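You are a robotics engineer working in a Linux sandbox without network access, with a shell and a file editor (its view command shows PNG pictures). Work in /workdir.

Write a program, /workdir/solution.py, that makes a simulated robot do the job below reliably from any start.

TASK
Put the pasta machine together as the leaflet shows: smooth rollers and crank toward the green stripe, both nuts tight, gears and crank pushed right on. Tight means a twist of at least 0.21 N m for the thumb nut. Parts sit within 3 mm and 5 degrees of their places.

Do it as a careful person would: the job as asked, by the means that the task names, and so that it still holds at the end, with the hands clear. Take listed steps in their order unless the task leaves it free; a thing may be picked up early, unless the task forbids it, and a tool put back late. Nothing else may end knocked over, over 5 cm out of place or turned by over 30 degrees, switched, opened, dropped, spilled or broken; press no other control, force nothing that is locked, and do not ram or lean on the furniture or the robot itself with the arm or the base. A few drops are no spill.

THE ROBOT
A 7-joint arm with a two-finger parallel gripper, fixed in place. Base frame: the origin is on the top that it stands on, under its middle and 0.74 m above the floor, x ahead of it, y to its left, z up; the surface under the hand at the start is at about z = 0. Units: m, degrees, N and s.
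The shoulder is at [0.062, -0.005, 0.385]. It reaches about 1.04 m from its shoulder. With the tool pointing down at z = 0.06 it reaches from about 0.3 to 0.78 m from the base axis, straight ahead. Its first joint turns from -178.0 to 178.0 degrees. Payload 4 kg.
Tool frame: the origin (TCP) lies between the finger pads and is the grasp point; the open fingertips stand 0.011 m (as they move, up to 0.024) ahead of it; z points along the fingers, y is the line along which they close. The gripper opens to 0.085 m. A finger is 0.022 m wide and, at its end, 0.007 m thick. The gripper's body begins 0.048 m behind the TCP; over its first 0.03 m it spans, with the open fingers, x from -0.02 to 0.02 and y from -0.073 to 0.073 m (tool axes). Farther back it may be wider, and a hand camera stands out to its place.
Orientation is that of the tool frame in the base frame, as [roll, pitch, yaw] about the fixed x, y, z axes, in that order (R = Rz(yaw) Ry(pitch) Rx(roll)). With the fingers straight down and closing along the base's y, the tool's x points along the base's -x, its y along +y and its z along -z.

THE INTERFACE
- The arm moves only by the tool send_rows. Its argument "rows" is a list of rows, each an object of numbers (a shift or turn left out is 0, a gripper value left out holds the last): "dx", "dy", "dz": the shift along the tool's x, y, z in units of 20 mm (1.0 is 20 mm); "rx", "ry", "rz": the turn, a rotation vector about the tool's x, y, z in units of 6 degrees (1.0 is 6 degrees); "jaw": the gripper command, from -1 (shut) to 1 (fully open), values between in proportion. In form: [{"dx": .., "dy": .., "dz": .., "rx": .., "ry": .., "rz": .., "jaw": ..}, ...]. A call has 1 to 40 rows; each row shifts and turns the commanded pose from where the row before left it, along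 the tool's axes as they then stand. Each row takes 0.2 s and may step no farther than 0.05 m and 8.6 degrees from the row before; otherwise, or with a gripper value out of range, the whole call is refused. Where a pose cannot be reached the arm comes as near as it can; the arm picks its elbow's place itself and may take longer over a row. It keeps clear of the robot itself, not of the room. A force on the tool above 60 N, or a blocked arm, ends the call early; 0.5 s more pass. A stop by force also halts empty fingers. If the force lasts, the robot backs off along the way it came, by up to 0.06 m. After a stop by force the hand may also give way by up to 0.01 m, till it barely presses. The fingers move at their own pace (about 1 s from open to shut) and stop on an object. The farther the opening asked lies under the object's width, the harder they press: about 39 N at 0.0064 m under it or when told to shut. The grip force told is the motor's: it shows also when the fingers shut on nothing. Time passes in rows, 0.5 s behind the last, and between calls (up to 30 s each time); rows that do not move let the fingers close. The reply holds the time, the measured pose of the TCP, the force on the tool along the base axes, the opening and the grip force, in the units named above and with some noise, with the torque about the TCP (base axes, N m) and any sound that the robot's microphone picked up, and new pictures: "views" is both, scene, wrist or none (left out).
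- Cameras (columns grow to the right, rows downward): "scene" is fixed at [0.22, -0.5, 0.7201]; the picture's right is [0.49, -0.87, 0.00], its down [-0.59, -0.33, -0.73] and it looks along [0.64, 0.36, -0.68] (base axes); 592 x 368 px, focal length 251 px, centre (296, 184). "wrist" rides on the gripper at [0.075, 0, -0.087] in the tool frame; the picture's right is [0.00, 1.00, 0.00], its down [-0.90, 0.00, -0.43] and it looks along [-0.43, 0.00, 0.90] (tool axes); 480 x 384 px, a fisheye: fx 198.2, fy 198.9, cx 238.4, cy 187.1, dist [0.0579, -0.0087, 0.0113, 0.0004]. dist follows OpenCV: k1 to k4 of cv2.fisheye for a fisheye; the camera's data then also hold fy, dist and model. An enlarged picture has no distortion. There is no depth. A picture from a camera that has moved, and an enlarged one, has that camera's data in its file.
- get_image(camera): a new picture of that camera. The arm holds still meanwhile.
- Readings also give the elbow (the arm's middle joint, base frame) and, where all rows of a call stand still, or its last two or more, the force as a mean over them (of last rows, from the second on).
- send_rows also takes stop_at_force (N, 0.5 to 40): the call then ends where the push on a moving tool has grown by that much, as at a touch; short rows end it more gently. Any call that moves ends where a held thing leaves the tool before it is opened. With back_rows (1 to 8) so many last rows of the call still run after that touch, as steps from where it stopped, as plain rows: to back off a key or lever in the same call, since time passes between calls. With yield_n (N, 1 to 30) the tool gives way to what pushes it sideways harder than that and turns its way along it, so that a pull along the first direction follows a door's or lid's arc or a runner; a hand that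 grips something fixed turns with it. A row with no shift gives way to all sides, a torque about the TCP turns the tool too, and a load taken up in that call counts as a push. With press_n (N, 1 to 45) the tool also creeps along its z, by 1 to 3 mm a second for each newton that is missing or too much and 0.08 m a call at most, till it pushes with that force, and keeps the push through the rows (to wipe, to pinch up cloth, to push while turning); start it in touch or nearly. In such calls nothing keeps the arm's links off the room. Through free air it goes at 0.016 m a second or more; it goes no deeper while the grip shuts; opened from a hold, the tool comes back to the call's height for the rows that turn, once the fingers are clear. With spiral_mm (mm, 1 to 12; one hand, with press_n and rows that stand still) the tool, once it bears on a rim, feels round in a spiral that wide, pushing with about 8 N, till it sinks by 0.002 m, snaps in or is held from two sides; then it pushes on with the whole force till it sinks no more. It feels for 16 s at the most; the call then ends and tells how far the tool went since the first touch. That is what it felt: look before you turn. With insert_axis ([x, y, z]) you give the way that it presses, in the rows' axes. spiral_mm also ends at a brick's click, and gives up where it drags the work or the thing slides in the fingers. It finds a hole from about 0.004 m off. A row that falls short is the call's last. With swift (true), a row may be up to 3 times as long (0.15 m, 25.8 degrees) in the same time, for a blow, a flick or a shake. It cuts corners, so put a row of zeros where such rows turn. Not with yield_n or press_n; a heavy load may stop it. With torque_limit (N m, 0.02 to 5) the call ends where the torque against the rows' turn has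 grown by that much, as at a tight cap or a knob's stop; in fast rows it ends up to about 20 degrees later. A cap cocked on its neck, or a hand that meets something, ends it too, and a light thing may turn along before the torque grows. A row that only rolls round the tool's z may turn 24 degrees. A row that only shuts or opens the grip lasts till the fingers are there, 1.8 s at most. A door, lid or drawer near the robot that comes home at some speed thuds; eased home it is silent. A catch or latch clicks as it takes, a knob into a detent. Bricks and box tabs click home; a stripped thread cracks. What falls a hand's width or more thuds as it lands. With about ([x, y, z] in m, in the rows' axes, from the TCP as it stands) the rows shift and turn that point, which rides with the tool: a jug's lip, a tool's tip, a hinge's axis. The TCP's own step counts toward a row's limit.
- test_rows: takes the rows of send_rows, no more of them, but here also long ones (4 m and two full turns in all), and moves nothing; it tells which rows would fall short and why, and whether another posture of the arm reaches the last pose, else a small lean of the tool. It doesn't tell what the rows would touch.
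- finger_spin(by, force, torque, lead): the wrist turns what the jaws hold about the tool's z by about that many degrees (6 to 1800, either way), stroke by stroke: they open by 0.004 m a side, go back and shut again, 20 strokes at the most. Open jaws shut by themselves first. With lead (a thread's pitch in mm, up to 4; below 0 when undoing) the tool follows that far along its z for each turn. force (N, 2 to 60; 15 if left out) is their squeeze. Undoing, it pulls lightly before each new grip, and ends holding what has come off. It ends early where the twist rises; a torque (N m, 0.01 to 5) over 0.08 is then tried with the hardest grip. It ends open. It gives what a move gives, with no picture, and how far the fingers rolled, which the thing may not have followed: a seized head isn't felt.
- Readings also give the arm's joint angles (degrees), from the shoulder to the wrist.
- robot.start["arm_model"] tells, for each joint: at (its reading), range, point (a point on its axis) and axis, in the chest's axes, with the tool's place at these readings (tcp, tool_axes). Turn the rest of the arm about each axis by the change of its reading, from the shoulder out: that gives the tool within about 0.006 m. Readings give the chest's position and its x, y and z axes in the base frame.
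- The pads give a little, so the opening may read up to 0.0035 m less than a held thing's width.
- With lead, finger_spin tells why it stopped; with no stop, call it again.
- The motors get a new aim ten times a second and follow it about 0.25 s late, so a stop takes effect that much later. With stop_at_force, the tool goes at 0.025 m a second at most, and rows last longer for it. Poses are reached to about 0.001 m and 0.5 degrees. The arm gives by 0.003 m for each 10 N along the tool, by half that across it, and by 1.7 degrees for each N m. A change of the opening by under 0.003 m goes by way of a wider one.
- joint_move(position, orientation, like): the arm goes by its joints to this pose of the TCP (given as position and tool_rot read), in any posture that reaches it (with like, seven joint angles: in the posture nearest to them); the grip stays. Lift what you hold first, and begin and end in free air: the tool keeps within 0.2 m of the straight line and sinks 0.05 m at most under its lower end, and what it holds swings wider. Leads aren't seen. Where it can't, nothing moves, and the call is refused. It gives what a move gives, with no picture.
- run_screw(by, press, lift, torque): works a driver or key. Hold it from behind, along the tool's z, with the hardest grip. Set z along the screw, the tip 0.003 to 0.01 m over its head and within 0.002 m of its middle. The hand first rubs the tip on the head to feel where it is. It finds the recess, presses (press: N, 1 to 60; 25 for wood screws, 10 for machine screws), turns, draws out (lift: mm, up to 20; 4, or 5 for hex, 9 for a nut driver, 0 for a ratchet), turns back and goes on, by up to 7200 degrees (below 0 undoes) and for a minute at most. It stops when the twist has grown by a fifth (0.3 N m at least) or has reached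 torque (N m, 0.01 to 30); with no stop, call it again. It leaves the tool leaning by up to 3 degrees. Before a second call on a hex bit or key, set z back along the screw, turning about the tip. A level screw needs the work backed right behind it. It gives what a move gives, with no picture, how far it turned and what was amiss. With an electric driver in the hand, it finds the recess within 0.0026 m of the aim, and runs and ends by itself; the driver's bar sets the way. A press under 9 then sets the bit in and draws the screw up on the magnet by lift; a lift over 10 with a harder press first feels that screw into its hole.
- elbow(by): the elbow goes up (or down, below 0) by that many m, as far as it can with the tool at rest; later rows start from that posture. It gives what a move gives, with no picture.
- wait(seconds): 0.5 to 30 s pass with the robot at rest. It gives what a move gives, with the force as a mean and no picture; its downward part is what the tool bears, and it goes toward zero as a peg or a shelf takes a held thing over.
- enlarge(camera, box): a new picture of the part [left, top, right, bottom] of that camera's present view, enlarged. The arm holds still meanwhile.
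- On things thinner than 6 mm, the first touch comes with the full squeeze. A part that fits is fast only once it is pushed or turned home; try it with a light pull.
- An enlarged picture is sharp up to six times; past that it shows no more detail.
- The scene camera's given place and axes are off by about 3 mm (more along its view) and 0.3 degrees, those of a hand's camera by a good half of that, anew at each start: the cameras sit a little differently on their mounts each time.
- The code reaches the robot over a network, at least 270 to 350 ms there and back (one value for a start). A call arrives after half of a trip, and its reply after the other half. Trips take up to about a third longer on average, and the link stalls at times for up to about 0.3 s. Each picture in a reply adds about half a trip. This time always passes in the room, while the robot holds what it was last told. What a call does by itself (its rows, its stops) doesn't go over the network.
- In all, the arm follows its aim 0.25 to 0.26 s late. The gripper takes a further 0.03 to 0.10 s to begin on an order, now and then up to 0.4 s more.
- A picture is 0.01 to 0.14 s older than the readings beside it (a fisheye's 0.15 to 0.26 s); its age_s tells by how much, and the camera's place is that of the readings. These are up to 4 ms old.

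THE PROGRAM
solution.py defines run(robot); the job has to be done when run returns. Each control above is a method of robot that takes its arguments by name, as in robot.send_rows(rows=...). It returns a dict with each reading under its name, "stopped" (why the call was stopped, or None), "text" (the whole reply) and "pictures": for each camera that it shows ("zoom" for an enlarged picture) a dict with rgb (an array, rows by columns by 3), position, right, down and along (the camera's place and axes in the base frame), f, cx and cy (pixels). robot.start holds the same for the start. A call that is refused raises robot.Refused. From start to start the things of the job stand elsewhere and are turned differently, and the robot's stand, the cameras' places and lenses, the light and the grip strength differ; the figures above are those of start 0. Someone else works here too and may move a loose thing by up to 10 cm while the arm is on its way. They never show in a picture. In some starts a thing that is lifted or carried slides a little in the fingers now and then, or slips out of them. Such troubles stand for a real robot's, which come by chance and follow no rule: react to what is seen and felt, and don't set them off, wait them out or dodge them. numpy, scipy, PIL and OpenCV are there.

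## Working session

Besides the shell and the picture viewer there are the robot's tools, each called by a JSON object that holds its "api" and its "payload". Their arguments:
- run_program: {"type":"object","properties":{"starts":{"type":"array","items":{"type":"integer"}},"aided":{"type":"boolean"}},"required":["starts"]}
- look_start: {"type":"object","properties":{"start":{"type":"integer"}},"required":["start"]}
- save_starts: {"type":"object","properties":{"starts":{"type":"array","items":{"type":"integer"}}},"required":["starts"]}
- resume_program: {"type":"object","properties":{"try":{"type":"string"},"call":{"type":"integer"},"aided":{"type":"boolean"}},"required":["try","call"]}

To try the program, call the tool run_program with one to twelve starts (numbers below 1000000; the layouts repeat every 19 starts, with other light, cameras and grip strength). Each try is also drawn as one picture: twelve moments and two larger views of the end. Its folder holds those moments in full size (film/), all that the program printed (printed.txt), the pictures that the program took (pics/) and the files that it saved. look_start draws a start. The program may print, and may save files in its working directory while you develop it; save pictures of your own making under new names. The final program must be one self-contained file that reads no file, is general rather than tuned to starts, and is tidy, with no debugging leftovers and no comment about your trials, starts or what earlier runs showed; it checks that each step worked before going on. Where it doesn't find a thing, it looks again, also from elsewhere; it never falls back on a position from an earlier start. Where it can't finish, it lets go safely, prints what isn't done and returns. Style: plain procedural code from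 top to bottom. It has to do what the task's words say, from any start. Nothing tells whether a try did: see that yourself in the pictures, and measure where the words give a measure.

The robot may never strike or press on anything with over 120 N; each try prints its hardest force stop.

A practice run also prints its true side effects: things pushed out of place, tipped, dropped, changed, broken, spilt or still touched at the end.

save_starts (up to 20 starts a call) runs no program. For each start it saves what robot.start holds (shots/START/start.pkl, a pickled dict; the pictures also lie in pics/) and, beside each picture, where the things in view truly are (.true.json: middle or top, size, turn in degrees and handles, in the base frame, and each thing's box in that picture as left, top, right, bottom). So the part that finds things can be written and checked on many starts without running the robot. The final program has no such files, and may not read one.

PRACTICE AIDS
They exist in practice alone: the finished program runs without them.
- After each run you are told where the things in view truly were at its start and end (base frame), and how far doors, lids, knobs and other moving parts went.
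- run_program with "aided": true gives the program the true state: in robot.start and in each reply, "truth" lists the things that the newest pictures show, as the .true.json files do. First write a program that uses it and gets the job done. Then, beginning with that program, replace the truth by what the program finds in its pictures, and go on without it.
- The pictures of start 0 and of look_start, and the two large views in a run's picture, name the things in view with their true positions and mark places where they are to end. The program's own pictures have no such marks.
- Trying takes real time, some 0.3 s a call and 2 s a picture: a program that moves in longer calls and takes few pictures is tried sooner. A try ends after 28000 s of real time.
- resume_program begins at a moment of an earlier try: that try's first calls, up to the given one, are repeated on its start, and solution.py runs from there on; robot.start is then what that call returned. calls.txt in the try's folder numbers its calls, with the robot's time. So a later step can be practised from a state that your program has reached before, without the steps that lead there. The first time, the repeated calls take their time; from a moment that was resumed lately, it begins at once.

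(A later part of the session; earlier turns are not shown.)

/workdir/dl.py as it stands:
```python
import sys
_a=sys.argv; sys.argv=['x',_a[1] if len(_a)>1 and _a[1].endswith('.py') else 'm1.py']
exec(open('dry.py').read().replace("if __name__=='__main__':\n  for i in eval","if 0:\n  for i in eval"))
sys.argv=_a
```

```bash
cd /workdir; cat src/g_survey.py
```

```text
# ---------------------------------------------------------------- finding the loose parts
# The pictures are spread out on a level plane and searched for each part's colour and outline.

CELL = 0.002
COUNTS = {"frame": 2, "chute": 1, "smooth": 2, "grooved": 2, "bar": 2, "tie": 1, "nut": 2, "gear": 4, "crank": 1,
          "leaflet": 1}
# For each kind: the level to look at, its patches (colour, x range, y range or colour, radius), the yaws to try.
LOOKS = {"frame": (120, [("red", (-9, 9), (-62, 62))], range(0, 180, 5)),
         "chute": (4, [("grey", (-64, 64), (-55, 55))], range(0, 180, 5)),
         "smooth": (12, [("metal", (-71, 71), (-12, 12)), ("metal", (-108, 108), (-4, 4))], range(0, 180, 3)),
         "grooved": (12, [("metal", (-108, 108), (-4, 4)), ("brass", (-71, 71), (-12, 12))], range(0, 180, 3)),
         "bar": (20, [("dark", (-8, 8), (-62, 62))], range(0, 180, 5)),
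         "tie": (12, [("metal", (-94, 94), (-9, 9))], range(0, 180, 3)),
         "nut": (12, [("brass", 14), ("hole", 4)], [0]),
         "gear": (12, [("ivory", 11), ("hole", 4)], [0]),
         "wheel": (20, [("ivory", (-7, 7), (-11, 11))], range(0, 180, 15)),
         "crank": (12, [("metal", (0, 28), (-10, 10)), ("metal", (23, 28), (10, 78)), ("any", (28, 78), (60, 80))],
                   range(0, 360, 6)),
         "crank over": (12, [("metal", (0, 28), (-10, 10)), ("metal", (23, 28), (-78, -10)), ("any", (28, 78), (-80, -60))],
                        range(0, 360, 6)),
         "leaflet": (4, [("metal", (-210, 210), (0, 40))], range(-20, 21, 2))}


def open_sight(view):
    """Where a view is not taken up by the hand, the robot's stand or the machine."""
    camera = camera_of(view)
    columns, rows = np.meshgrid(np.arange(0, view["rgb"].shape[1], 4) + 1.5, np.arange(0, view["rgb"].shape[0], 4) + 1.5)
    rays = np.dstack([(np.dstack([columns, rows]) - view["middle"]) / view["f"], np.ones_like(rows)]).reshape(-1, 3)
    far = apply(camera, 1.5 * unit(rays))
    blocked = behind_hand(view, far) | hidden(far, camera[:3, 3], [box_solid(b) for b in STAND], -0.002)
    for part in S["parts"]:
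        if part["fitted"]:
            back = inv(part["pose"])
            blocked |= hidden(apply(back, far), apply(back, camera[:3, 3]), SHAPES[part["kind"]]["solids"], -0.003)
    return cv2.resize(1 - blocked.reshape(rows.shape).astype(np.float32), view["rgb"].shape[1::-1]) > 0.99


def spread_out(views, sights, window, height):
    """The views as one picture of a level plane in the machine's axes, and where that was seen."""
    x, y = np.meshgrid(np.arange(*window[0], CELL), np.arange(*window[1], CELL))
    points = apply(S["table"], np.dstack([x, y, np.full_like(x, height)]))
    total, weights = np.zeros(x.shape + (3,)), np.zeros(x.shape)
    for view, sight in zip(views, sights):
        local = apply(inv(camera_of(view)), points)
        pixels = project(view, local)
        rim = cv2.distanceTransform(np.pad(sight[1:-1, 1:-1], 1).astype(np.uint8), cv2.DIST_L2, 3)
        steep = (camera_of(view)[2, 3] - height) / np.linalg.norm(local, axis=2)
        weight = np.clip(sample(rim, pixels) / 15, 0, 1) ** 2 * (local[..., 2] > 0.05) * steep**40
        total += weight[..., None] * sample(cv2.GaussianBlur(view["rgb"], (0, 0), 0.7), pixels)
        weights += weight
    return (total / (weights[..., None] + 1e-30)).astype(np.float32), weights > 1e-14


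def ramp(value, low, high):
    return np.clip((value - low) / (high - low), 0, 1)


def colours(plan, seen):
    """How well each spot fits each colour, judged against the wood round it."""
    r, g, b = np.moveaxis(np.log(plan + 6), 2, 0)
    tints = np.dstack([r - g, g - b, g])
    warm = seen & (r - b > 0.2) & (r - g < 0.45)
    if "wood" not in S:
        S["wood"] = np.median(tints[warm], axis=0)
    off = np.abs(tints - S["wood"])
    wood = (seen & (off[..., 0] < 0.09) & (off[..., 1] < 0.13)).astype(np.float32)
    share = cv2.blur(wood, (45, 45))[..., None]
    tints = tints - (cv2.blur(tints * wood[..., None], (45, 45)) + 0.01 * S["wood"]) / (share + 0.01)
    redder, yellower, lighter = np.moveaxis(tints * seen[..., None], 2, 0)
    red, grey = ramp(redder, 0.3, 0.6), ramp(-redder - yellower, 0.1, 0.3)
    dark = grey * ramp(-lighter, 0.35, 0.75)
    hole = ramp(cv2.blur(g, (9, 9)) - g, 0.05, 0.3)
    return {"red": red, "grey": grey, "dark": dark, "metal": grey - 0.6 * dark, "hole": hole, "any": np.ones_like(g),
            "brass": ramp(yellower, 0.15, 0.4) * ramp(yellower - redder, 0, 0.2),
            "ivory": ramp(-redder, 0.04, 0.12) * ramp(lighter, -0.35, -0.05)}


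def layers_of(views, window):
    """For each level, the colours and the edges in a window of the table."""
    layers = {"corner": np.array(window)[:, 0]}
    sights = [open_sight(view) for view in views]
    for level in (4, 12, 20, 120):
        plan, seen = spread_out(views, sights, window, level * MM)
        edges = edge_field(np.sqrt(plan + 4) * 10) * cv2.erode(seen * 1.0, np.ones((5, 5)))[..., None]
        layers[level] = dict(colours(plan, seen), straight=edges[..., 0], slanted=edges[..., 1], seen=seen)
    layers[120]["red"] *= layers[12]["red"]
    return layers


def stencils(patches, yaw, cell):
    """Weights for each colour (for it inside its patches, against it round the part) and for the outline."""
    half = int((max(np.hypot(np.abs(p[1]).max(), np.abs(p[-1]).max()) for p in patches) + 12) / cell)
    steps = np.arange(-half, half + 1) * cell
    x, y, _ = np.moveaxis(np.dstack(np.meshgrid(steps, steps, [0])) @ turn(Z, yaw)[:3, :3], 2, 0)
    inner, beyond = {}, np.full(x.shape, 1e3)
    for colour, *size in patches:
        if len(size) == 1:
            out = np.hypot(x, y) - size[0]
        else:
            out = np.maximum(np.maximum(size[0][0] - x, x - size[0][1]), np.maximum(size[1][0] - y, y - size[1][1]))
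        inner = {name: np.minimum(weight, ramp(out, -1, 1)) for name, weight in inner.items()}
        inner[colour] = np.maximum(inner.get(colour, 0), ramp(-out, -1, 1))
        beyond = np.minimum(beyond, out)
    rim = ramp(beyond, 1, 3) * ramp(-beyond, -11, -9)
    named = [name for name in inner if name != "any"]
    shares = np.sqrt([inner[name].sum() for name in named])
    tints = {name: share / shares.sum() * (inner[name] / inner[name].sum() - (name != "hole") * rim / rim.sum())
             for name, share in zip(named, shares)}
    gy, gx = np.gradient(ramp(beyond, -cell / 2, cell / 2))
    length = (gx * gx + gy * gy).sum()
    return tints, {"straight": (gx * gx - gy * gy) / length, "slanted": 2 * gx * gy / length}


def likeness(layers, kind, yaws):
    """For each spot of the window, how much it looks like the kind at its best yaw; that yaw; the spots' spacing."""
    level, patches, every_yaw = LOOKS[kind]
    coarse = len(every_yaw) > 1
    images = {name: (cv2.pyrDown(image) if coarse else cv2.GaussianBlur(image, (0, 0), 0.6))
              for name, image in ((name, image.astype(np.float32)) for name, image in layers[level].items())}
    best, best_yaw = np.zeros(images["seen"].shape), np.zeros(images["seen"].shape)
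    for yaw in yaws:
        tint, edge = (sum(cv2.filter2D(images[name], -1, weights.astype(np.float32), borderType=cv2.BORDER_CONSTANT)
                          for name, weights in group.items())
                      for group in stencils(patches, yaw, CELL / MM * (1 + coarse)))
        score = np.sqrt(np.clip(tint, 0, 1) * np.clip(edge + 0.15, 0, 1))
        best_yaw[score > best] = yaw
        best = np.maximum(best, score)
    return best, best_yaw, CELL * (1 + coarse)


def candidates(layers, kind):
    """The likeliest places of a kind in the window, as (score, kind, pose)."""
    best, best_yaw, cell = likeness(layers, kind, LOOKS[kind][2])
    found = []
    while best.max() > 0.3 and len(found) < 60:
        row, column = np.unravel_index(best.argmax(), best.shape)
        T = flat(*(layers["corner"] + cell * np.array([column, row])), best_yaw[row, column])
        found.append((best[row, column], kind, S["table"] @ T))
        cv2.circle(best, (int(column), int(row)), int(0.02 / cell), 0, -1)
    return found


def footprint(kind, T):
    """A part's boxes pressed flat on the table, to tell whether two things would be in one place."""
    boxes = np.array(SHAPES[kind]["boxes"][:1 if kind == "leaflet" else None])
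    if T[2, 2] > 0.999:
        boxes[:, :, 2] = -T[2, 3], 0.02
    return placed(T, boxes)


def family(kind):
    return {"wheel": "gear", "crank over": "crank"}.get(kind, kind)


def choose(found, wanted, present):
    """The best of the candidates that are wanted and lie where nothing else does."""
    taken = [footprint(part["kind"], part["pose"]) for part in present]
    chosen = []
    for score, kind, T in sorted(found, key=lambda item: (item[1] != "leaflet", -item[0])):
        if sum(family(part["kind"]) == family(kind) for part in chosen) < wanted.get(family(kind), 0):
            if clearance(footprint(kind, T), joined(taken)) > -0.004:
                chosen.append({"kind": kind, "pose": T, "score": score, "fitted": False, "astray": False})
                taken.append(footprint(kind, T))
    return chosen


def middle_of(part):
    corners = corners_of(SHAPES[part["kind"]], part["pose"])
    return (corners.min(0) + corners.max(0)) / 2


def others_than(part):
    near = [other for other in S["parts"] if np.linalg.norm(other["pose"][:2, 3] - part["pose"][:2, 3]) < 0.25]
    return [other for other in near if other is not part and other is not S["held"]]


def level_moves(part):
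    """The twists, in a part's own axes, that slide it and turn it as on a table."""
    moves = ON_TABLE[:2] if part["kind"] in ("nut", "gear") else ON_TABLE
    return (moves.reshape(-1, 3) @ part["pose"][:3, :3]).reshape(-1, 6) if part["astray"] else moves


def refine(part, views):
    """Fit a part on the table to views from afar; returns the share of its edges that they show."""
    shape, others, free = SHAPES[part["kind"]], others_than(part), level_moves(part)
    starts = [part["pose"]] + [part["pose"] @ turn(Z, 90)] * (part["kind"] == "chute")
    if len(free) == 3:
        reach = 0.012 if part["kind"] == "chute" else 0.006
        ranges = span(reach, 0.002), span(reach, 0.002), span(0.06, 0.015)
        starts = [slide_to_edges(shape, T, views, ranges, free, others, 1.5)[0] for T in starts]
    part["pose"], share = max((fit(shape, T, views, free, others, (4, 3, 2, 2)) for T in starts), key=lambda result: result[1])
    return share


def views_of(part, views):
    """The two views that look most steeply down on a part."""
    middle = middle_of(part)
    showing = [view for view in views if inside(view, project(view, apply(inv(camera_of(view)), middle)), 10)]
    return sorted(showing, key=lambda view: unit(middle - camera_of(view)[:3, 3])[2])[:2]


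def look_at_table(spot, half, height=0.44, name="survey"):
    """A picture from above of the table round a spot, or None where the hand cannot get over it."""
    out = spot[:2] - SHOULDER[:2]
    for nearest in (0.32, 0.4):
        for swing in (0, -15, 15):
            aim = SHOULDER * [1, 1, 0] + apply(turn(Z, swing), np.r_[unit(out), 0]) * max(np.linalg.norm(out), nearest)
            T = look_from(aim, height, height - 0.12)
            if T is not None:
                travel(T)
                around = np.arange(12) * np.pi / 6
                return photograph(spot + half * np.c_[np.cos(around), np.sin(around), 0 * around], name)
    return None


def take_stock(views):
    """Replace the list of the things that lie properly on the table by what the views show; returns their colours."""
    kept = [part for part in S["parts"] if part["fitted"] or part["astray"]]
    wanted = {kind: count - sum(family(part["kind"]) == kind for part in kept) for kind, count in COUNTS.items()}
    layers = layers_of(views, ((-0.62, 0.62), (-0.3, 0.34)))
    loose = choose([item for kind in LOOKS if wanted[family(kind)] for item in candidates(layers, kind)], wanted, kept)
    S["parts"] = kept + loose
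    for part in loose:
        if part["kind"] != "leaflet":
            refine(part, views_of(part, views))
    return layers


def survey(offset=0.0):
    """Look over the whole table and list what lies on it; returns its colours."""
    set_gap(0.085)
    spots = [(x, -0.15) for x in (-0.39, -0.13, 0.13, 0.39)] + [(x, 0.13) for x in (0.39, 0.13, -0.13, -0.39)]
    views = [look_at_table(apply(S["table"], (x + offset, y + offset / 2, 0)), 0.2) for x, y in spots]
    return take_stock([view for view in views if view is not None])


def still_there(layers, part):
    """Whether the colours and edges round a part's last known place show it there; true where that is out of sight."""
    T = inv(S["table"]) @ part["pose"]
    corners = apply(inv(S["table"]), corners_of(SHAPES[part["kind"]], part["pose"]))[:, :2]
    columns, rows = np.round((corners - layers["corner"]) / CELL).astype(int).T
    seen = layers[12]["seen"]
    if min(columns.min(), rows.min()) < 0 or columns.max() >= seen.shape[1] or rows.max() >= seen.shape[0]:
        return True
    if seen[rows, columns].mean() < 0.9:
        return True
    score, _, cell = likeness(layers, part["kind"], [heading(T)])
    column, row = np.round((T[:2, 3] - layers["corner"]) / cell).astype(int)
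    log("   still", part["kind"], "%.2f" % score[max(row - 1, 0):row + 2, max(column - 1, 0):column + 2].max())
    return score[max(row - 1, 0):row + 2, max(column - 1, 0):column + 2].max() > 0.33


def look_again(part):
    """Look down on a part and its neighbours and follow any that were moved; returns the view, or None if one is lost."""
    middle = middle_of(part) * [1, 1, 0]
    view = look_at_table(middle, 0.19, 0.38, "again")
    if view is None:
        return None
    x, y, _ = apply(inv(S["table"]), middle)
    layers = layers_of([view], ((x - 0.22, x + 0.22), (y - 0.22, y + 0.22)))
    near = [other for other in S["parts"] if not (other["fitted"] or other["astray"] or other["kind"] == "leaflet")
            and np.linalg.norm(middle_of(other)[:2] - middle[:2]) < 0.15]
    for other in near:
        in_the_open = not any(hidden(apply(inv(o["pose"]), [middle_of(other)]), apply(inv(o["pose"]), camera_of(view)[:3, 3]),
                                     SHAPES[o["kind"]]["solids"], -0.012)[0] for o in others_than(other))
        if (other is part or in_the_open) and not still_there(layers, other):
            found = choose(candidates(layers, other["kind"]), {family(other["kind"]): 1}, [o for o in S["parts"] if o is not other])
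            log("   moved", other["kind"], [(f["score"], fmt(f["pose"])) for f in found])
            if not found or found[0]["score"] < 0.42:
                return None
            other["pose"] = found[0]["pose"]
            refine(other, [view])
    return view
```

```bash
cd /workdir; cat src/g_zstray.py
```

```text
# ---------------------------------------------------------------- finding a part that has fallen, however it lies
# Its colour in several views marks the cells of space that it may fill. Poses climb toward those cells,
# and the best of them are fitted to the edges.

VOXEL = 0.003
RANDOM = np.random.default_rng(0)
TINTS = {"frame": "red", "chute": "grey", "smooth": "metal", "grooved": "brass", "bar": "dark", "tie": "metal",
         "nut": "brass", "gear": "ivory", "crank": "metal"}
TABLE_TOP = box((-590, 590), (-255, 380), (-30, 0))
# The turns that bring each side of a part up, leaving out those that look like another.
UPRIGHT, OVER, ON_X, ON_Y = np.eye(4), turn(X, 180), turn(Y, -90), turn(X, 90)
SIDES = {"frame": [UPRIGHT, ON_X, ON_Y, OVER], "chute": [UPRIGHT], "smooth": [UPRIGHT, ON_X], "grooved": [UPRIGHT, ON_X],
         "bar": [UPRIGHT, OVER, ON_X, ON_Y], "tie": [UPRIGHT, ON_Y, ON_X], "nut": [UPRIGHT, ON_X], "gear": [UPRIGHT, ON_X],
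         "crank": [UPRIGHT, OVER, ON_X, OVER @ ON_X, ON_Y, OVER @ ON_Y]}


def views_round(spot, half):
    """Pictures of the space round a spot from above and from the sides that the hand can get to."""
    out = spot[:2] - SHOULDER[:2]
    aims = [np.r_[SHOULDER[:2] + unit(out) * far, spot[2]] for far in (np.linalg.norm(out), np.clip(np.linalg.norm(out), 0.38, 0.7))]
    above = next((T for aim in aims for far in (0.3, 0.36, 0.42) if (T := look_from(aim, far, 0.25)) is not None), None)
    block = corners_of({"boxes": [np.outer([-half, half], [1, 1, 0.4])]}, shift(*spot))
    views = []
    for move in [] if above is None else ((0, 0), (0, -0.17), (0.15, 0), (0, 0.17), (-0.1, 0)):
        for share in (1, 0.6):
            T = lifted(shift(*above[:2, :2] @ move * share) @ above, 0.001)
            if joints_for(T) is not None and clearance(moving_boxes(T, 0.085), obstacles()) > 0.022:
                travel(T)
                if not views:
                    set_gap(0.085)
                views.append(photograph(block, "round"))
                break
    return views


def signs_of(kind, view):
    """For every other pixel, how much speaks for (up to 1) or against a part of the kind, and how far off the known things are."""
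    rgb = cv2.resize(view["rgb"], None, fx=0.5, fy=0.5, interpolation=cv2.INTER_AREA).astype(np.float32)
    tint = np.clip(colours(rgb, np.ones(rgb.shape[:2], bool))[TINTS[kind]], 0, 1).ravel()
    pixels = np.indices(rgb.shape[:2])[::-1].reshape(2, -1).T * 2 + 0.5
    camera = camera_of(view)
    ends = apply(camera, unit(np.c_[(pixels - view["middle"]) / view["f"], np.ones(len(pixels))]))

    def depths(T, solids, grown):
        eye = apply(inv(T), camera[:3, 3])
        return first_hit(eye, apply(inv(T), ends) - eye, solids, -grown)

    doubtful = np.isinf(depths(S["table"], [box_solid(TABLE_TOP)], 0)) | np.isfinite(depths(np.eye(4), map(box_solid, STAND), 0.005))
    layers = [np.where(behind_hand(view, ends), 0, 2.0)]
    for part in S["parts"]:
        shape = SHAPES[part["kind"]]
        pieces = [[solid] for solid in shape["solids"]] if shape["rods"] else [shape["solids"]]
        layers += [depths(part["pose"], solids, 0.002) for solids in pieces]
        if part["kind"] == "leaflet":
            doubtful |= np.isfinite(depths(part["pose"], map(box_solid, shape["boxes"]), 0.01))
    nearest = np.argmin(layers, axis=0)
    doubtful |= (nearest > 0) & (np.bincount(nearest, tint) > 0.3 * np.bincount(nearest))[nearest]
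    signs = np.minimum(2.5 * tint - 1, np.where(doubtful, 0.1, 1))
    return [image.reshape(rgb.shape[:2]).astype(np.float32) for image in (signs, np.min(layers, axis=0))]


def within(points, shape, shrink):
    return np.any([np.all(points @ normals.T < offsets - shrink, axis=-1) for normals, offsets in shape["solids"]], axis=0)


def carve(kind, views, corner, size):
    """For each cell of a block of space, how likely a part of the kind fills it, and how high it is over what could bear it."""
    points = corner + VOXEL * np.moveaxis(np.indices(size), 0, -1)
    filled = np.zeros(size, np.float32)
    for view in views:
        signs, depth = signs_of(kind, view)
        local = apply(inv(camera_of(view)), points.reshape(size[0], -1, 3))
        pixels = project(view, local)
        seen = inside(view, pixels) & (np.linalg.norm(local, axis=2) < sample(depth, pixels / 2 - 0.25) + 0.003)
        filled += (sample(signs, pixels / 2 - 0.25) * seen).reshape(size) / len(views)
    solid = points[..., 2] < -0.001
    for part in S["parts"]:
        if part["kind"] != "leaflet":
            corners = corners_of(SHAPES[part["kind"]], part["pose"])
            low, high = (np.clip((end - corner) / VOXEL, 0, size).astype(int) for end in (corners.min(0), corners.max(0) + VOXEL))
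            block = tuple(map(slice, low, high))
            solid[block] |= within(apply(inv(part["pose"]), points[block]), SHAPES[part["kind"]], 0.001)
    levels = np.arange(size[2])
    ground = np.maximum.accumulate(maximum_filter(solid, (5, 5, 1)) * levels, axis=2)
    return {"filled": filled, "blurred": gaussian_filter(filled, 1.2), "solid": solid, "height": VOXEL * (levels - ground), "corner": corner}


def body_points(kind, shrink):
    corners = corners_of(SHAPES[kind], np.eye(4))
    points = RANDOM.uniform(corners.min(0), corners.max(0), (30000, 3))
    return points[within(points, SHAPES[kind], shrink)]


@functools.cache
def probes(kind):
    """Points spread through the body of a part, and the weight that each has for its colour."""
    points = body_points(kind, 0.001)
    chosen, far = [], np.full(len(points), np.inf)
    for _ in range(90):
        chosen.append(points[far.argmax()])
        far = np.minimum(far, np.linalg.norm(points - chosen[-1], axis=1))
    low, high = {"grooved": (-0.071, 0.071), "crank": (0.021, 0.028)}.get(kind, (-1, 1))
    coloured = np.array([low < point[0] < high for point in chosen])
    return np.array(chosen), coloured / coloured.sum()


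def merit(kind, space, poses, grid="filled"):
    """For each pose, how well the part lies in likely cells, out of other things and on something that bears it."""
    points, weights = probes(kind)
    cells = np.rint((apply_each(poses, points) - space["corner"]) / VOXEL).astype(int)
    cells = np.ravel_multi_index(np.moveaxis(cells, -1, 0), space[grid].shape, mode="clip")
    floating = np.maximum(space["height"].ravel()[cells].min(-1) - 0.007, 0)
    return space[grid].ravel()[cells] @ weights - 3 * space["solid"].ravel()[cells].mean(-1) - 12 * floating


def climb(kind, poses, rate, stride, rounds):
    """Shake each pose about the part's middle and keep the moves that rate higher; returns the poses, best first."""
    middle = probes(kind)[0].mean(0)
    squares = (probes(kind)[0] - middle) ** 2
    sizes = stride / np.r_[1, 1, 1, np.sqrt(squares.sum(1)[:, None] - squares).max(0)]
    scores = rate(poses)
    for _ in range(rounds):
        moved = poses @ shift(*middle) @ twists(sizes * RANDOM.uniform(-1, 1, (len(poses), 6)) ** 3) @ shift(*-middle)
        tried = rate(moved)
        poses, scores = np.where((tried > scores)[:, None, None], moved, poses), np.maximum(tried, scores)
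    return poses[np.argsort(-scores)]


def guesses_by_colour(kind, space, side, count=900):
    """The two poses that fill the likeliest cells with a given side of the part more or less up."""
    points, weights = probes(kind)
    odds = np.maximum(space["blurred"], 0).ravel().astype(float) ** 3 + 1e-15
    cells = np.stack(np.unravel_index(RANDOM.choice(len(odds), count, p=odds / odds.sum()), space["blurred"].shape), 1)
    poses = twists(np.c_[space["corner"] + VOXEL * cells, RANDOM.uniform(-1, 1, (count, 3)) * [0.25, 0.25, np.pi]]) @ side
    poses = poses @ twists(np.c_[-points[RANDOM.choice(len(points), count, p=weights)], np.zeros((count, 3))])
    for grid, stride, kept in (("blurred", 0.024, 300), ("blurred", 0.012, 120), ("filled", 0.006, 120), ("filled", 0.003, 120)):
        poses = climb(kind, poses, lambda P: merit(kind, space, P, grid) - (P[:, 2, :3] @ side[2, :3] < 0.6), stride, 35)[:kept]
    middle = shift(*apply(poses[0], weights @ points))
    return [poses[0], middle @ turn(Z, 180) @ inv(middle) @ poses[0]] + [T for T in poses if unlike(kind, T, poses[0]) > 0.008][:1]


def unlike(kind, A, B):
    """How far a part is from one pose in another, not counting turns that leave it looking the same."""
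    if kind in ("smooth", "grooved", "wheel"):
        marks = [(side * (0.007 if kind == "wheel" else 0.108), 0, 0.012) for side in (-1, 1)]
    elif kind in ("nut", "gear"):
        marks = [(0, 0, -0.007), (0, 0, 0.021)]
    else:
        marks = corners_of(SHAPES[kind], np.eye(4))
    return np.linalg.norm(apply(A, marks)[:, None] - apply(B, marks), axis=2).min(1).max()


def turned_in_place(kind, T, turned):
    middle = shift(*middle_of({"kind": kind, "pose": np.eye(4)}))
    return T @ middle @ turned @ inv(middle)


def levelled(kind, T, side=UPRIGHT, keep=np.zeros(3)):
    """A pose turned till the side is up, or as nearly so as an axis of the part allows that is kept as it lies."""
    up = unit(T[2, :3] - keep * (T[2, :3] @ keep) + 1e-9)
    return turned_in_place(kind, T, pose([0, 0, 0], Rotation.align_vectors([up], [side[2, :3]])[0].as_matrix()))


def distinct(kind, poses):
    chosen = []
    for T in poses:
        if all(unlike(kind, T, other) > 0.003 for other in chosen):
            chosen.append(T)
    return chosen


def find_fallen(kind, views, spot):
    """Search the views for a part near a spot; returns its likeliest pose and the share of its edges that they show."""
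    space = carve(kind, views, np.r_[spot[:2] - 0.2, -0.006], (134, 134, 74))
    length = np.eye(3)[np.ptp(probes(kind)[0], axis=0).argmax()]
    starts = []
    for side in SIDES[kind]:
        for T in guesses_by_colour(kind, space, side):
            starts += [T, levelled(kind, T, side)] + [levelled(kind, T, side, length)] * int(abs(length @ side[2, :3]) < 0.5)
    for stride, blur, count, kept in ((0.012, 3, 40, 6), (0.008, 2, 100, 4)):
        rated = []
        for T in distinct(kind, starts):
            matches = edges_to_match(SHAPES[kind], T, views, others_than({"pose": T}), blur, 70)

            def rate(poses):
                return contrast(matches, poses) + 0.15 * merit(kind, space, poses)

            best = climb(kind, np.tile(T, (count, 1, 1)), rate, stride, 40)[:1]
            rated.append((rate(best)[0], best[0]))
        starts = [T for score, T in sorted(rated, key=lambda item: -item[0])[:kept]]
    places = [place_of(step) @ OTHER_WAY_UP.get(name, UPRIGHT) for step, (name, *_) in enumerate(BUILD) if family(name) == kind]
    starts += [T for T in places if merit(kind, space, T[None])[0] > 0]
    fits = [fit_close(kind, T, views, np.eye(6), others_than({"pose": T}), 0.004) for T in starts]
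    merits = merit(kind, space, np.array([T for T, share in fits]))
    for (T, share), m in zip(fits, merits): log("    found", kind, fmt(inv(S["machine"]) @ T), "share %.2f merit %.2f" % (share, m))
    T, share = fits[np.argmax([share * max(0.2 + m, 0) ** 0.4 for (T, share), m in zip(fits, merits)])]
    return T, share * (merit(kind, space, T[None])[0] > 0.03)


def as_it_lies(kind, T):
    """A loose part at a pose, with the upper of its alike sides as its top; it is astray unless it lies level on the table."""
    T, kind = T @ OTHER_WAY_UP.get(kind, UPRIGHT), family(kind)
    if kind in ("smooth", "grooved"):
        T = levelled(kind, T, keep=X)
    elif kind in ("tie", "nut", "gear") and T[2, 2] < 0:
        T = turned_in_place(kind, T, OVER)
    options = [(kind, T)]
    if kind == "gear":
        options.append(("wheel", levelled("wheel", T @ inv(ON_RIM), keep=X)))
    elif kind == "crank":
        options.append(("crank over", T @ CRANK_OVER))
    for name, found in options:
        level = levelled(name, found)
        level = flat(*level[:2, 3], heading(level))
        if np.abs(corners_of(SHAPES[name], level) - corners_of(SHAPES[name], found)).max() < 0.0045:
            return {"kind": name, "pose": level, "fitted": False, "astray": False}
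    return {"kind": kind, "pose": T, "fitted": False, "astray": True}


def search(kind, spot):
    """Look from all sides for a part that may lie anyhow near a spot, and list it; returns whether it was found."""
    spot = np.r_[spot[:2], 0.05]
    for half, enough in ((0.15, 0.45), (0.03 + np.abs(probes(kind)[0] - probes(kind)[0].mean(0)).max() / 2, 0.62)):
        views = views_round(spot, half)
        T, share = find_fallen(kind, views, spot) if len(views) > 2 else (None, 0)
        if share < enough:
            return False
        spot = middle_of({"kind": kind, "pose": T})
    S["parts"].append(dict(as_it_lies(kind, T), fresh=True))
    log("  FOUND", S["parts"][-1]["kind"], S["parts"][-1]["astray"], fmt(inv(S["machine"]) @ S["parts"][-1]["pose"]))
    return True


def odd_spots(layers, kind):
    """Up to three spots of the table that show a kind's colour where no listed part lies."""
    tint = np.clip(layers[12][TINTS[kind]], 0, 1)
    spots = np.dstack([layers["corner"] + CELL * np.moveaxis(np.indices(tint.shape)[::-1], 0, -1), np.zeros(tint.shape)])
    on_top = np.all((spots > TABLE_TOP[0] + 0.01) & (spots < TABLE_TOP[1] + 0.001), axis=2)
    spots = apply(S["table"], spots)
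    tint = gaussian_filter(tint * on_top * (room_on_table(spots, obstacles()) > 0.012), 4)
    peaks = (tint == maximum_filter(tint, 61)) & (tint > 0.15)
    return list(spots[peaks][np.argsort(-tint[peaks])][:3])


def loose_parts(kind):
    return [part for part in S["parts"] if family(part["kind"]) == family(kind) and not part["fitted"]]


def forget(part):
    S["parts"] = [other for other in S["parts"] if other is not part]
    return middle_of(part)


def in_sight(part):
    """Look at a part anew; returns whether it was seen well."""
    if part["astray"]:
        return part.pop("fresh", False)
    view = look_again(part)
    return view is not None and refine(part, [view]) > 0.35


def find_again(kind, spots):
    """Look for a part that is missing from the list: round the spots, then over the whole table and the machine."""
    kind = family(kind)
    if any(search(kind, spot) for spot in spots):
        return
    for offset in (0.0, 0.04):
        layers = survey(offset)
        spots = [forget(part) for part in loose_parts(kind) if not part["astray"] and not in_sight(part)]
        if sum(family(part["kind"]) == kind for part in S["parts"]) == COUNTS[kind]:
            return
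        round_machine = [apply(S["machine"], (0.1 * side, -2 * offset, 0)) for side in (-1, 1)]
        if any(search(kind, spot) for spot in spots + odd_spots(layers, kind) + round_machine):
            return
    raise Trouble("a %s was not found" % NAMES[kind])
```

```bash
cd /workdir; cat src/f_machine.py; cat x4.py; cat ck.py; cat lib.py | head -60
```

```text
# ---------------------------------------------------------------- finding the machine's base

def green_stripes(view, camera):
    """Poses that the base would have for each green strip in a view, the likeliest first."""
    x, y = np.meshgrid(np.arange(0.15, 0.95, 0.002), np.arange(-0.65, 0.65, 0.002))
    points = apply(inv(camera), np.stack([x, y, np.full_like(x, 0.01)], -1))
    pixels = project(view, points)
    top = sample(view["rgb"], pixels).astype(np.float32) + 8
    seen = inside(view, pixels) & (points[..., 2] > 0.1)
    green = np.log(top[..., 1] / np.maximum(top[..., 0], top[..., 2])) * seen
    mask = cv2.morphologyEx((green > 0.08).astype(np.uint8), cv2.MORPH_CLOSE, np.ones((15, 15), np.uint8))
    count, labels = cv2.connectedComponents(mask)
    found = []
    for label in range(1, count):
        spots = np.c_[x[labels == label], y[labels == label]]
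        if len(spots) < 40:
            continue
        sizes, axes = np.linalg.eigh(np.cov(spots.T))
        width, length = np.sqrt(12 * np.abs(sizes))
        if width > 0.035 or not 0.07 < length < 0.16:
            continue
        sides = []
        for flip in (0, 180):
            T = flat(*spots.mean(0), np.degrees(np.arctan2(axes[1, 1], axes[0, 1])) + flip) @ shift(y=0.068)
            plate = apply(T, [(a, b, 0.01) for a in np.linspace(-0.06, 0.06, 7) for b in np.linspace(-0.04, 0.04, 7)])
            redness = np.median(sample(view["rgb"], project(view, apply(inv(camera), plate))[None])[..., 0])
            sides.append((apart(T, S["machine"])[1] if "machine" in S else redness, flip, T))
        found.append((abs(length - 0.12), min(sides)[2]))
    return [T for error, T in sorted(found, key=lambda item: item[0])]


def twists(ways):
    poses = np.tile(np.eye(4), (len(ways), 1, 1))
    poses[:, :3, :3], poses[:, :3, 3] = Rotation.from_rotvec(ways[:, 3:]).as_matrix(), ways[:, :3]
    return poses


def apply_each(poses, points):
    return points @ poses[:, :3, :3].transpose(0, 2, 1) + poses[:, None, :3, 3]


def edges_to_match(shape, T, views, others, blur, most=200):
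    """For each view that shows a shape: the view, its edges, and points of the shape's edges with the way that they run."""
    matches = []
    for view in views:
        points, directions = visible_edges(shape, T, view, others, 0.003)
        if len(points) >= 4:
            every = max(1, len(points) // most)
            nx, ny = pixels_and_normals(view, T, points[::every], directions[::every])[1].T
            field = cv2.GaussianBlur(edge_field(view["tones"]), (0, 0), blur)
            matches.append((view, field, points[::every], np.stack([nx * nx - ny * ny, 2 * nx * ny], 1)))
    return matches


def contrast(matches, poses):
    """How much contrast the edges lie on, for each of some poses close to the one that they were drawn for."""
    score = np.zeros(len(poses))
    for view, field, points, normals in matches:
        pixels = project(view, apply_each(inv(camera_of(view)) @ poses, points))
        score += (sample(field, pixels) * normals).sum(2).mean(1) / len(matches)
    return score


def slide_to_edges(shape, T, views, ranges, free=ON_TABLE, others=(), blur=2.0):
    """Try a grid of small moves; returns the poses whose edges lie on more contrast than those next to them, best first."""
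    poses = T @ twists(np.stack(np.meshgrid(*ranges, indexing="ij"), -1).reshape(-1, len(ranges)) @ free)
    score = contrast(edges_to_match(shape, T, views, others, blur), poses)
    peaks = np.nonzero(maximum_filter(score.reshape([len(steps) for steps in ranges]), 3).ravel() == score)[0]
    return list(poses[peaks[np.argsort(-score[peaks])][:4]])


def edge_field(tones):
    """Each pixel's edge as a vector at twice the angle of its normal; strong edges all count alike."""
    gx, gy = cv2.Sobel(tones, cv2.CV_32F, 1, 0) / 8, cv2.Sobel(tones, cv2.CV_32F, 0, 1) / 8
    xx, yy, xy = (gx * gx).sum(2), (gy * gy).sum(2), (gx * gy).sum(2)
    return np.stack([xx - yy, 2 * xy], -1) / (xx + yy + 25)[..., None]


def span(half, step):
    return np.arange(-round(half / step), round(half / step) + 1) * step


def fitted_parts():
    return [part for part in S["parts"] if part["fitted"] and part["kind"] != "base"]


def move_machine(T):
    """Take the machine, with all that is fitted on it, to stand at a new pose."""
    if not S["parts"]:
        S["parts"] = [{"kind": "base", "pose": T, "fitted": True, "astray": False},
                      {"kind": "leaflet", "pose": T @ shift(y=0.16), "fitted": False, "astray": False}]
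    for part in S["parts"]:
        if part["fitted"]:
            part["pose"] = T @ inv(S.get("machine", T)) @ part["pose"]
    S["machine"] = T


def machine_shape():
    """The base and all that is fitted on it as one shape."""
    shapes = [SHAPES["base"]] + [moved_shape(SHAPES[part["kind"]], inv(S["machine"]) @ part["pose"]) for part in fitted_parts()]
    return {key: [item for shape in shapes for item in shape[key]] for key in new_shape()}


def rough_places():
    """Look for the green stripe from one spot after another; yields each pose at which a nearer view shows the machine."""
    shape = machine_shape()
    for spot in ((0.5, 0), (0.45, 0.3), (0.45, -0.3), (0.65, 0)):
        follow([lifted(S["tool"], max(0.41 - S["tool"][2, 3], 0))])
        T = look_from(np.r_[spot, 0], 0.48, 0.38)
        if T is None or not swing_to(T):
            continue
        wide = S["robot"].get_image(camera="wrist")["pictures"]["wrist"]
        keep("wide", wide)
        wide, scene = view_of(wide), view_of(S["robot"].start["pictures"]["scene"])
        for guess in green_stripes(wide, camera_of(wide))[:2] + green_stripes(scene, scene["told"])[:1]:
            T = look_from(guess[:3, 3], 0.44, 0.33)
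            if T is None:
                continue
            travel(T)
            view = photograph(corners_of(SHAPES["base"], guess, 0.03), "base")
            guess = (green_stripes(view, camera_of(view)) + [guess])[0]
            view = hues_only(view)
            guess = slide_to_edges(shape, guess, [view], (span(0.012, 0.002), span(0.008, 0.002), span(0.07, 0.014)))[0]
            guess, share = fit(shape, guess, [view])
            log("base guess", fmt(guess), share)
            if share > 0.3:
                yield guess


def calibrate():
    """Fit the base and the hand camera's mounting to views from all round; returns whether they agree."""
    T, views = S["machine"], []
    azimuth = np.degrees(np.arctan2(T[1, 3], T[0, 3] - SHOULDER[0]))
    for swing in (-135, -45, 45, 135) if S["joints"][6] < 0 else (135, 45, -45, -135):
        travel(flat(*T[:2, 3], azimuth + swing - 180, 0.24) @ DOWN @ shift(x=-0.03))
        set_gap(0.085)
        views.append(photograph(apply(T, [(x, y, 0.01) for x in (-0.11, 0.11) for y in (-0.08, 0.08)]), "cal"))
        for side in (-1, 1):
            views.append(photograph(apply(T, [(0.08 * side, 0, 0.16)]), "caltip"))
    mount, others = S["mount"], fitted_parts()
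    T = fit(SHAPES["base"], T, [hues_only(view) for view in views[::3]], ON_TABLE, others, (12, 8, 5, 3), calibrate=True)[0]
    T, share = fit(SHAPES["base"], T, views, ON_TABLE, others, (4, 3, 2.5, 2, 2), calibrate=True)
    log("cal", fmt(T), share, S["mount"][:3] * 1000, np.degrees(S["mount"][3:]))
    if share > 0.55:
        move_machine(T)
    else:
        S["mount"] = mount
    return share > 0.55


def locate_machine():
    """Find where the machine stands: at its last known place if it is still there, else by its stripe."""
    if "machine" in S and calibrate():
        return
    for guess in rough_places():
        move_machine(guess)
        if calibrate():
            S.setdefault("table", S["machine"])
            return
    raise Trouble("the base with its green stripe was not found")
def run(robot):
    S.update(parts=[], held=None, mount=np.zeros(6))
    restore(robot); note(robot.start)
    R = S["robot"]
    def nut():
        r = R.enlarge(camera="wrist", box=[190, 170, 290, 250]); keep("nut", r["pictures"]["zoom"])
        log("   truth", [(t["centre"], t["yaw"]) for t in r.get("truth") or [] if "nut" in t["name"]])
    def own(n, step):
        start = S["tool"]
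        set_gap(0)
        for i in range(n):
            send([{"rz": step / 6}, {"dz": 0.0}, {"dz": 0.0}])
        set_gap(0.036)
        follow([start])
    try:
        nut()
        r = note(R.finger_spin(by=1800, force=20, torque=0.3, lead=1.25)); log(r["text"]); nut()
        own(12, 6); nut()
        own(12, 6); nut()
        r = note(R.finger_spin(by=360, force=20, torque=0.25, lead=1.25)); log(r["text"]); nut()
        r = note(R.finger_spin(by=360, force=20, torque=0.3, lead=1.25)); log(r["text"]); nut()
        own(12, 3); nut()
        set_gap(0)
        for k in range(3):
            r = note(R.send_rows(rows=[{"rz": 0.3}] * 20, torque_limit=0.3)); log(r["text"])
        r = note(R.wait(seconds=1)); log(r["text"])
        set_gap(0.036); nut()
    finally:
        dump()
import sys,glob,re,collections,numpy as np
D=collections.defaultdict(list)
for run in sorted(glob.glob('runs/%s*'%sys.argv[1])):
    step=None
    for l in open(run+'/log.txt'):
        if l.startswith('== MARK'): step=l.split()[2]
        m=re.match(r'  check (\S+) \((.*?) \|(.*?)\) (\S+) machine \((.*?) \|.*\) (\S+)',l)
        if m:
            d=np.linalg.norm([float(x) for x in m[2].split()]); e=np.linalg.norm([float(x) for x in m[5].split()])
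            D[re.sub(r'\d','',step)].append((float(m[4]),d,float(m[6]),e,run[-2:]+step[-1]))
for k,v in D.items():
    a=np.array([x[:4] for x in v]); print(k,len(v),'share',np.percentile(a[:,0],[0,10,50]).round(2),'off',np.percentile(a[:,1],[50,90,100]).round(1),'whole',np.percentile(a[:,2],[0,50]).round(2),'moff',np.percentile(a[:,3],[50,100]).round(1),[(x[4],x[0],round(x[1],1)) for x in v if x[0]<0.5 or x[1]>2.8 or x[3]>2.8][:14])
import glob,pickle,sys,time
for f in sorted(glob.glob('/workdir/src/[a-z]_*.py'))+['/workdir/src/dbg.py']:
    exec(compile(open(f).read(),f,'exec'))
def log(*a): print(*a)
def load(prefix):
    run=sorted(glob.glob('/workdir/runs/%s*'%prefix))[-1]
    return pickle.load(open(run+'/pics.pkl','rb'))
def vw(p):
    S['gap']=p.get('gap',0.085); return view_of(p)
def overlay(v,items,sc=2,gain=1.3,crop=None):
    im=cv2.resize(np.clip(v['rgb'][:,:,::-1]*gain,0,255).astype(np.uint8),None,fx=sc,fy=sc,interpolation=cv2.INTER_CUBIC)
    for k,T in items:
        pts,d=visible_edges(SHAPES[k],T,v,step=0.003)
        for u in project(v,apply(inv(camera_of(v))@T,pts)):
            cv2.circle(im,(int(round((u[0]+.5)*sc-.5)),int(round((u[1]+.5)*sc-.5))),1,(0,255,0),-1)
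    return im
def sheet(ims,cols):
    ims=list(ims); h=max(i.shape[0] for i in ims); w=max(i.shape[1] for i in ims)
    ims=[np.pad(i,((0,h-i.shape[0]),(0,w-i.shape[1]),(0,0))) for i in ims]
    while len(ims)%cols: ims.append(np.zeros_like(ims[0]))
    cv2.imwrite('/workdir/tmp/a.png',np.vstack([np.hstack(ims[j:j+cols]) for j in range(0,len(ims),cols)]))
```

```bash
cd /workdir; ls runs | tail -30; cat lg.sh; cat st.py; cat dall.sh; cat show.py
```

```text
012_start10
012_start13
013_start13
014_start13
015_start13
016_start13
017_start13
018_start13
019_start19
019_start20
019_start21
019_start26
019_start29
019_start33
020_start33
021_start20
022_start33
023_start22
023_start23
023_start24
023_start25
023_start27
023_start28
023_start30
023_start31
023_start34
023_start35
023_start36
023_start37
024_start30
#!/bin/bash
# lg.sh RUN [from-mark] : log without routine motion lines
f=$(ls -d runs/$1* | tail -1)/log.txt
sed -n "/MARK ${2:-}/,\$p" $f | grep -v "^   still" | awk '/^    #/ { if ($0 ~ /stopped|went|refus|spiral|click|thud|sound|crack|fell|slid/) print; next } {print}' | cut -c1-${W:-230}
# exec this: state(run, mark) loads S from a run's marks, with the fake robot
exec(open('dl.py').read())
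from collections import Counter
def state(run,name):
    run=sorted(glob.glob('runs/%s*'%run))[-1]
    S.clear(); S.update(pickle.loads(pickle.load(open(run+'/marks.pkl','rb'))[name][1])); S['robot']=Fake(); S['robot'].T=S['tool']; S['robot'].gap=S['gap']; S.setdefault('table',S['machine'])
def why(kind,place,way,world):
    T=place@way['pose']
    way_in=[T,T@shift(z=-0.015),T@shift(z=-0.035),T@shift(z=-BACK),shift(z=0.025)@T]
    for U in way_in:
        if joints_for(U) is None:
            q=joints_for(U,90)
            return 'ik' if q is None else 'j'+''.join(str(k+1) for k in range(7) if not JOINT_LOW[k]<q[k]<JOINT_HIGH[k])
    for U in way_in:
        mb=moving_boxes(U,way['width']+OPEN,False)
        if clearance(mb,world)<0.001:
            for j in range(len(world[0])):
                for i in range(len(mb[0])):
                    if clearance(tuple(a[i:i+1] for a in mb),tuple(a[j:j+1] for a in world))<0.001: return 'h%d-w%d@%s'%(i,j,np.round(apply(inv(S['machine']),world[0][j])*1000).astype(int))
    return 'ok' if room_to_pick(kind,place,way,world)>=0.001 else 'own'
def why_put(goal,hold,world):
    T = goal["pose"] @ hold.get("lying", np.eye(4)) @ hold["pose"]
    way = [shift(*(goal["entry"] * k)) @ T for k in (1, 0.5, 0.15, 0)] + [shift(*move) @ T for move in goal.get("onward", [])[::3]]
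    way+=[way[-1] @ shift(z=-0.02), way[-1] @ shift(z=-0.04)]
    for U in way:
        if joints_for(U) is None:
            q=joints_for(U,90)
            return 'ik' if q is None else 'j'+''.join(str(k+1) for k in range(7) if not JOINT_LOW[k]<q[k]<JOINT_HIGH[k])
    for U in way:
        mb=moving_boxes(U,hold['width']+0.006,False)
        if clearance(mb,world)<0.001:
            for j in range(len(world[0])):
                for i in range(len(mb[0])):
                    if clearance(tuple(a[i:i+1] for a in mb),tuple(a[j:j+1] for a in world))<0.001: return 'h%d-w%d@%s'%(i,j,np.round(apply(inv(S['machine']),world[0][j])*1000).astype(int))
    return 'ok'
#!/bin/bash
# dall.sh [seed] [layouts]
L=${2:-list(range(19))}
python3 dry.py m1.py "($L)[0::2]" ${1:-0} > tmp/d0.txt 2>&1 &
python3 dry.py m1.py "($L)[1::2]" ${1:-0} > tmp/d1.txt 2>&1
wait; cat tmp/d0.txt tmp/d1.txt | sed 's/stage //g; s/TROUBLE/!!/g; s/it could not be taken/ntk/g; s/ calls [0-9]*//' | sort -n
exec(open('lib.py').read())
import fnmatch
# show.py RUN cols scale pattern... : pictures with the held part / named kind overlaid
P=load(sys.argv[1]); S['mount']=P['info']['mount']; S['machine']=P['info']['machine']
ims=[]
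for pat in sys.argv[4:]:
  for n,p in P.items():
    if not fnmatch.fnmatch(n,pat) or n=='info': continue
    v=vw(p); items=[]
    if '_held' in n: items=[(p['held'],p['tool']@p['grip'])]
    if '_close' in n or '_check' in n: items=[(q['kind'],q['pose']) for q in p['parts'] if q['kind']==n.split('_')[-1]]
    im=overlay(v,items,float(sys.argv[3])); cv2.putText(im,n,(5,15),0,0.5,(0,255,255),1); ims.append(im)
sheet(ims,int(sys.argv[2]))
```

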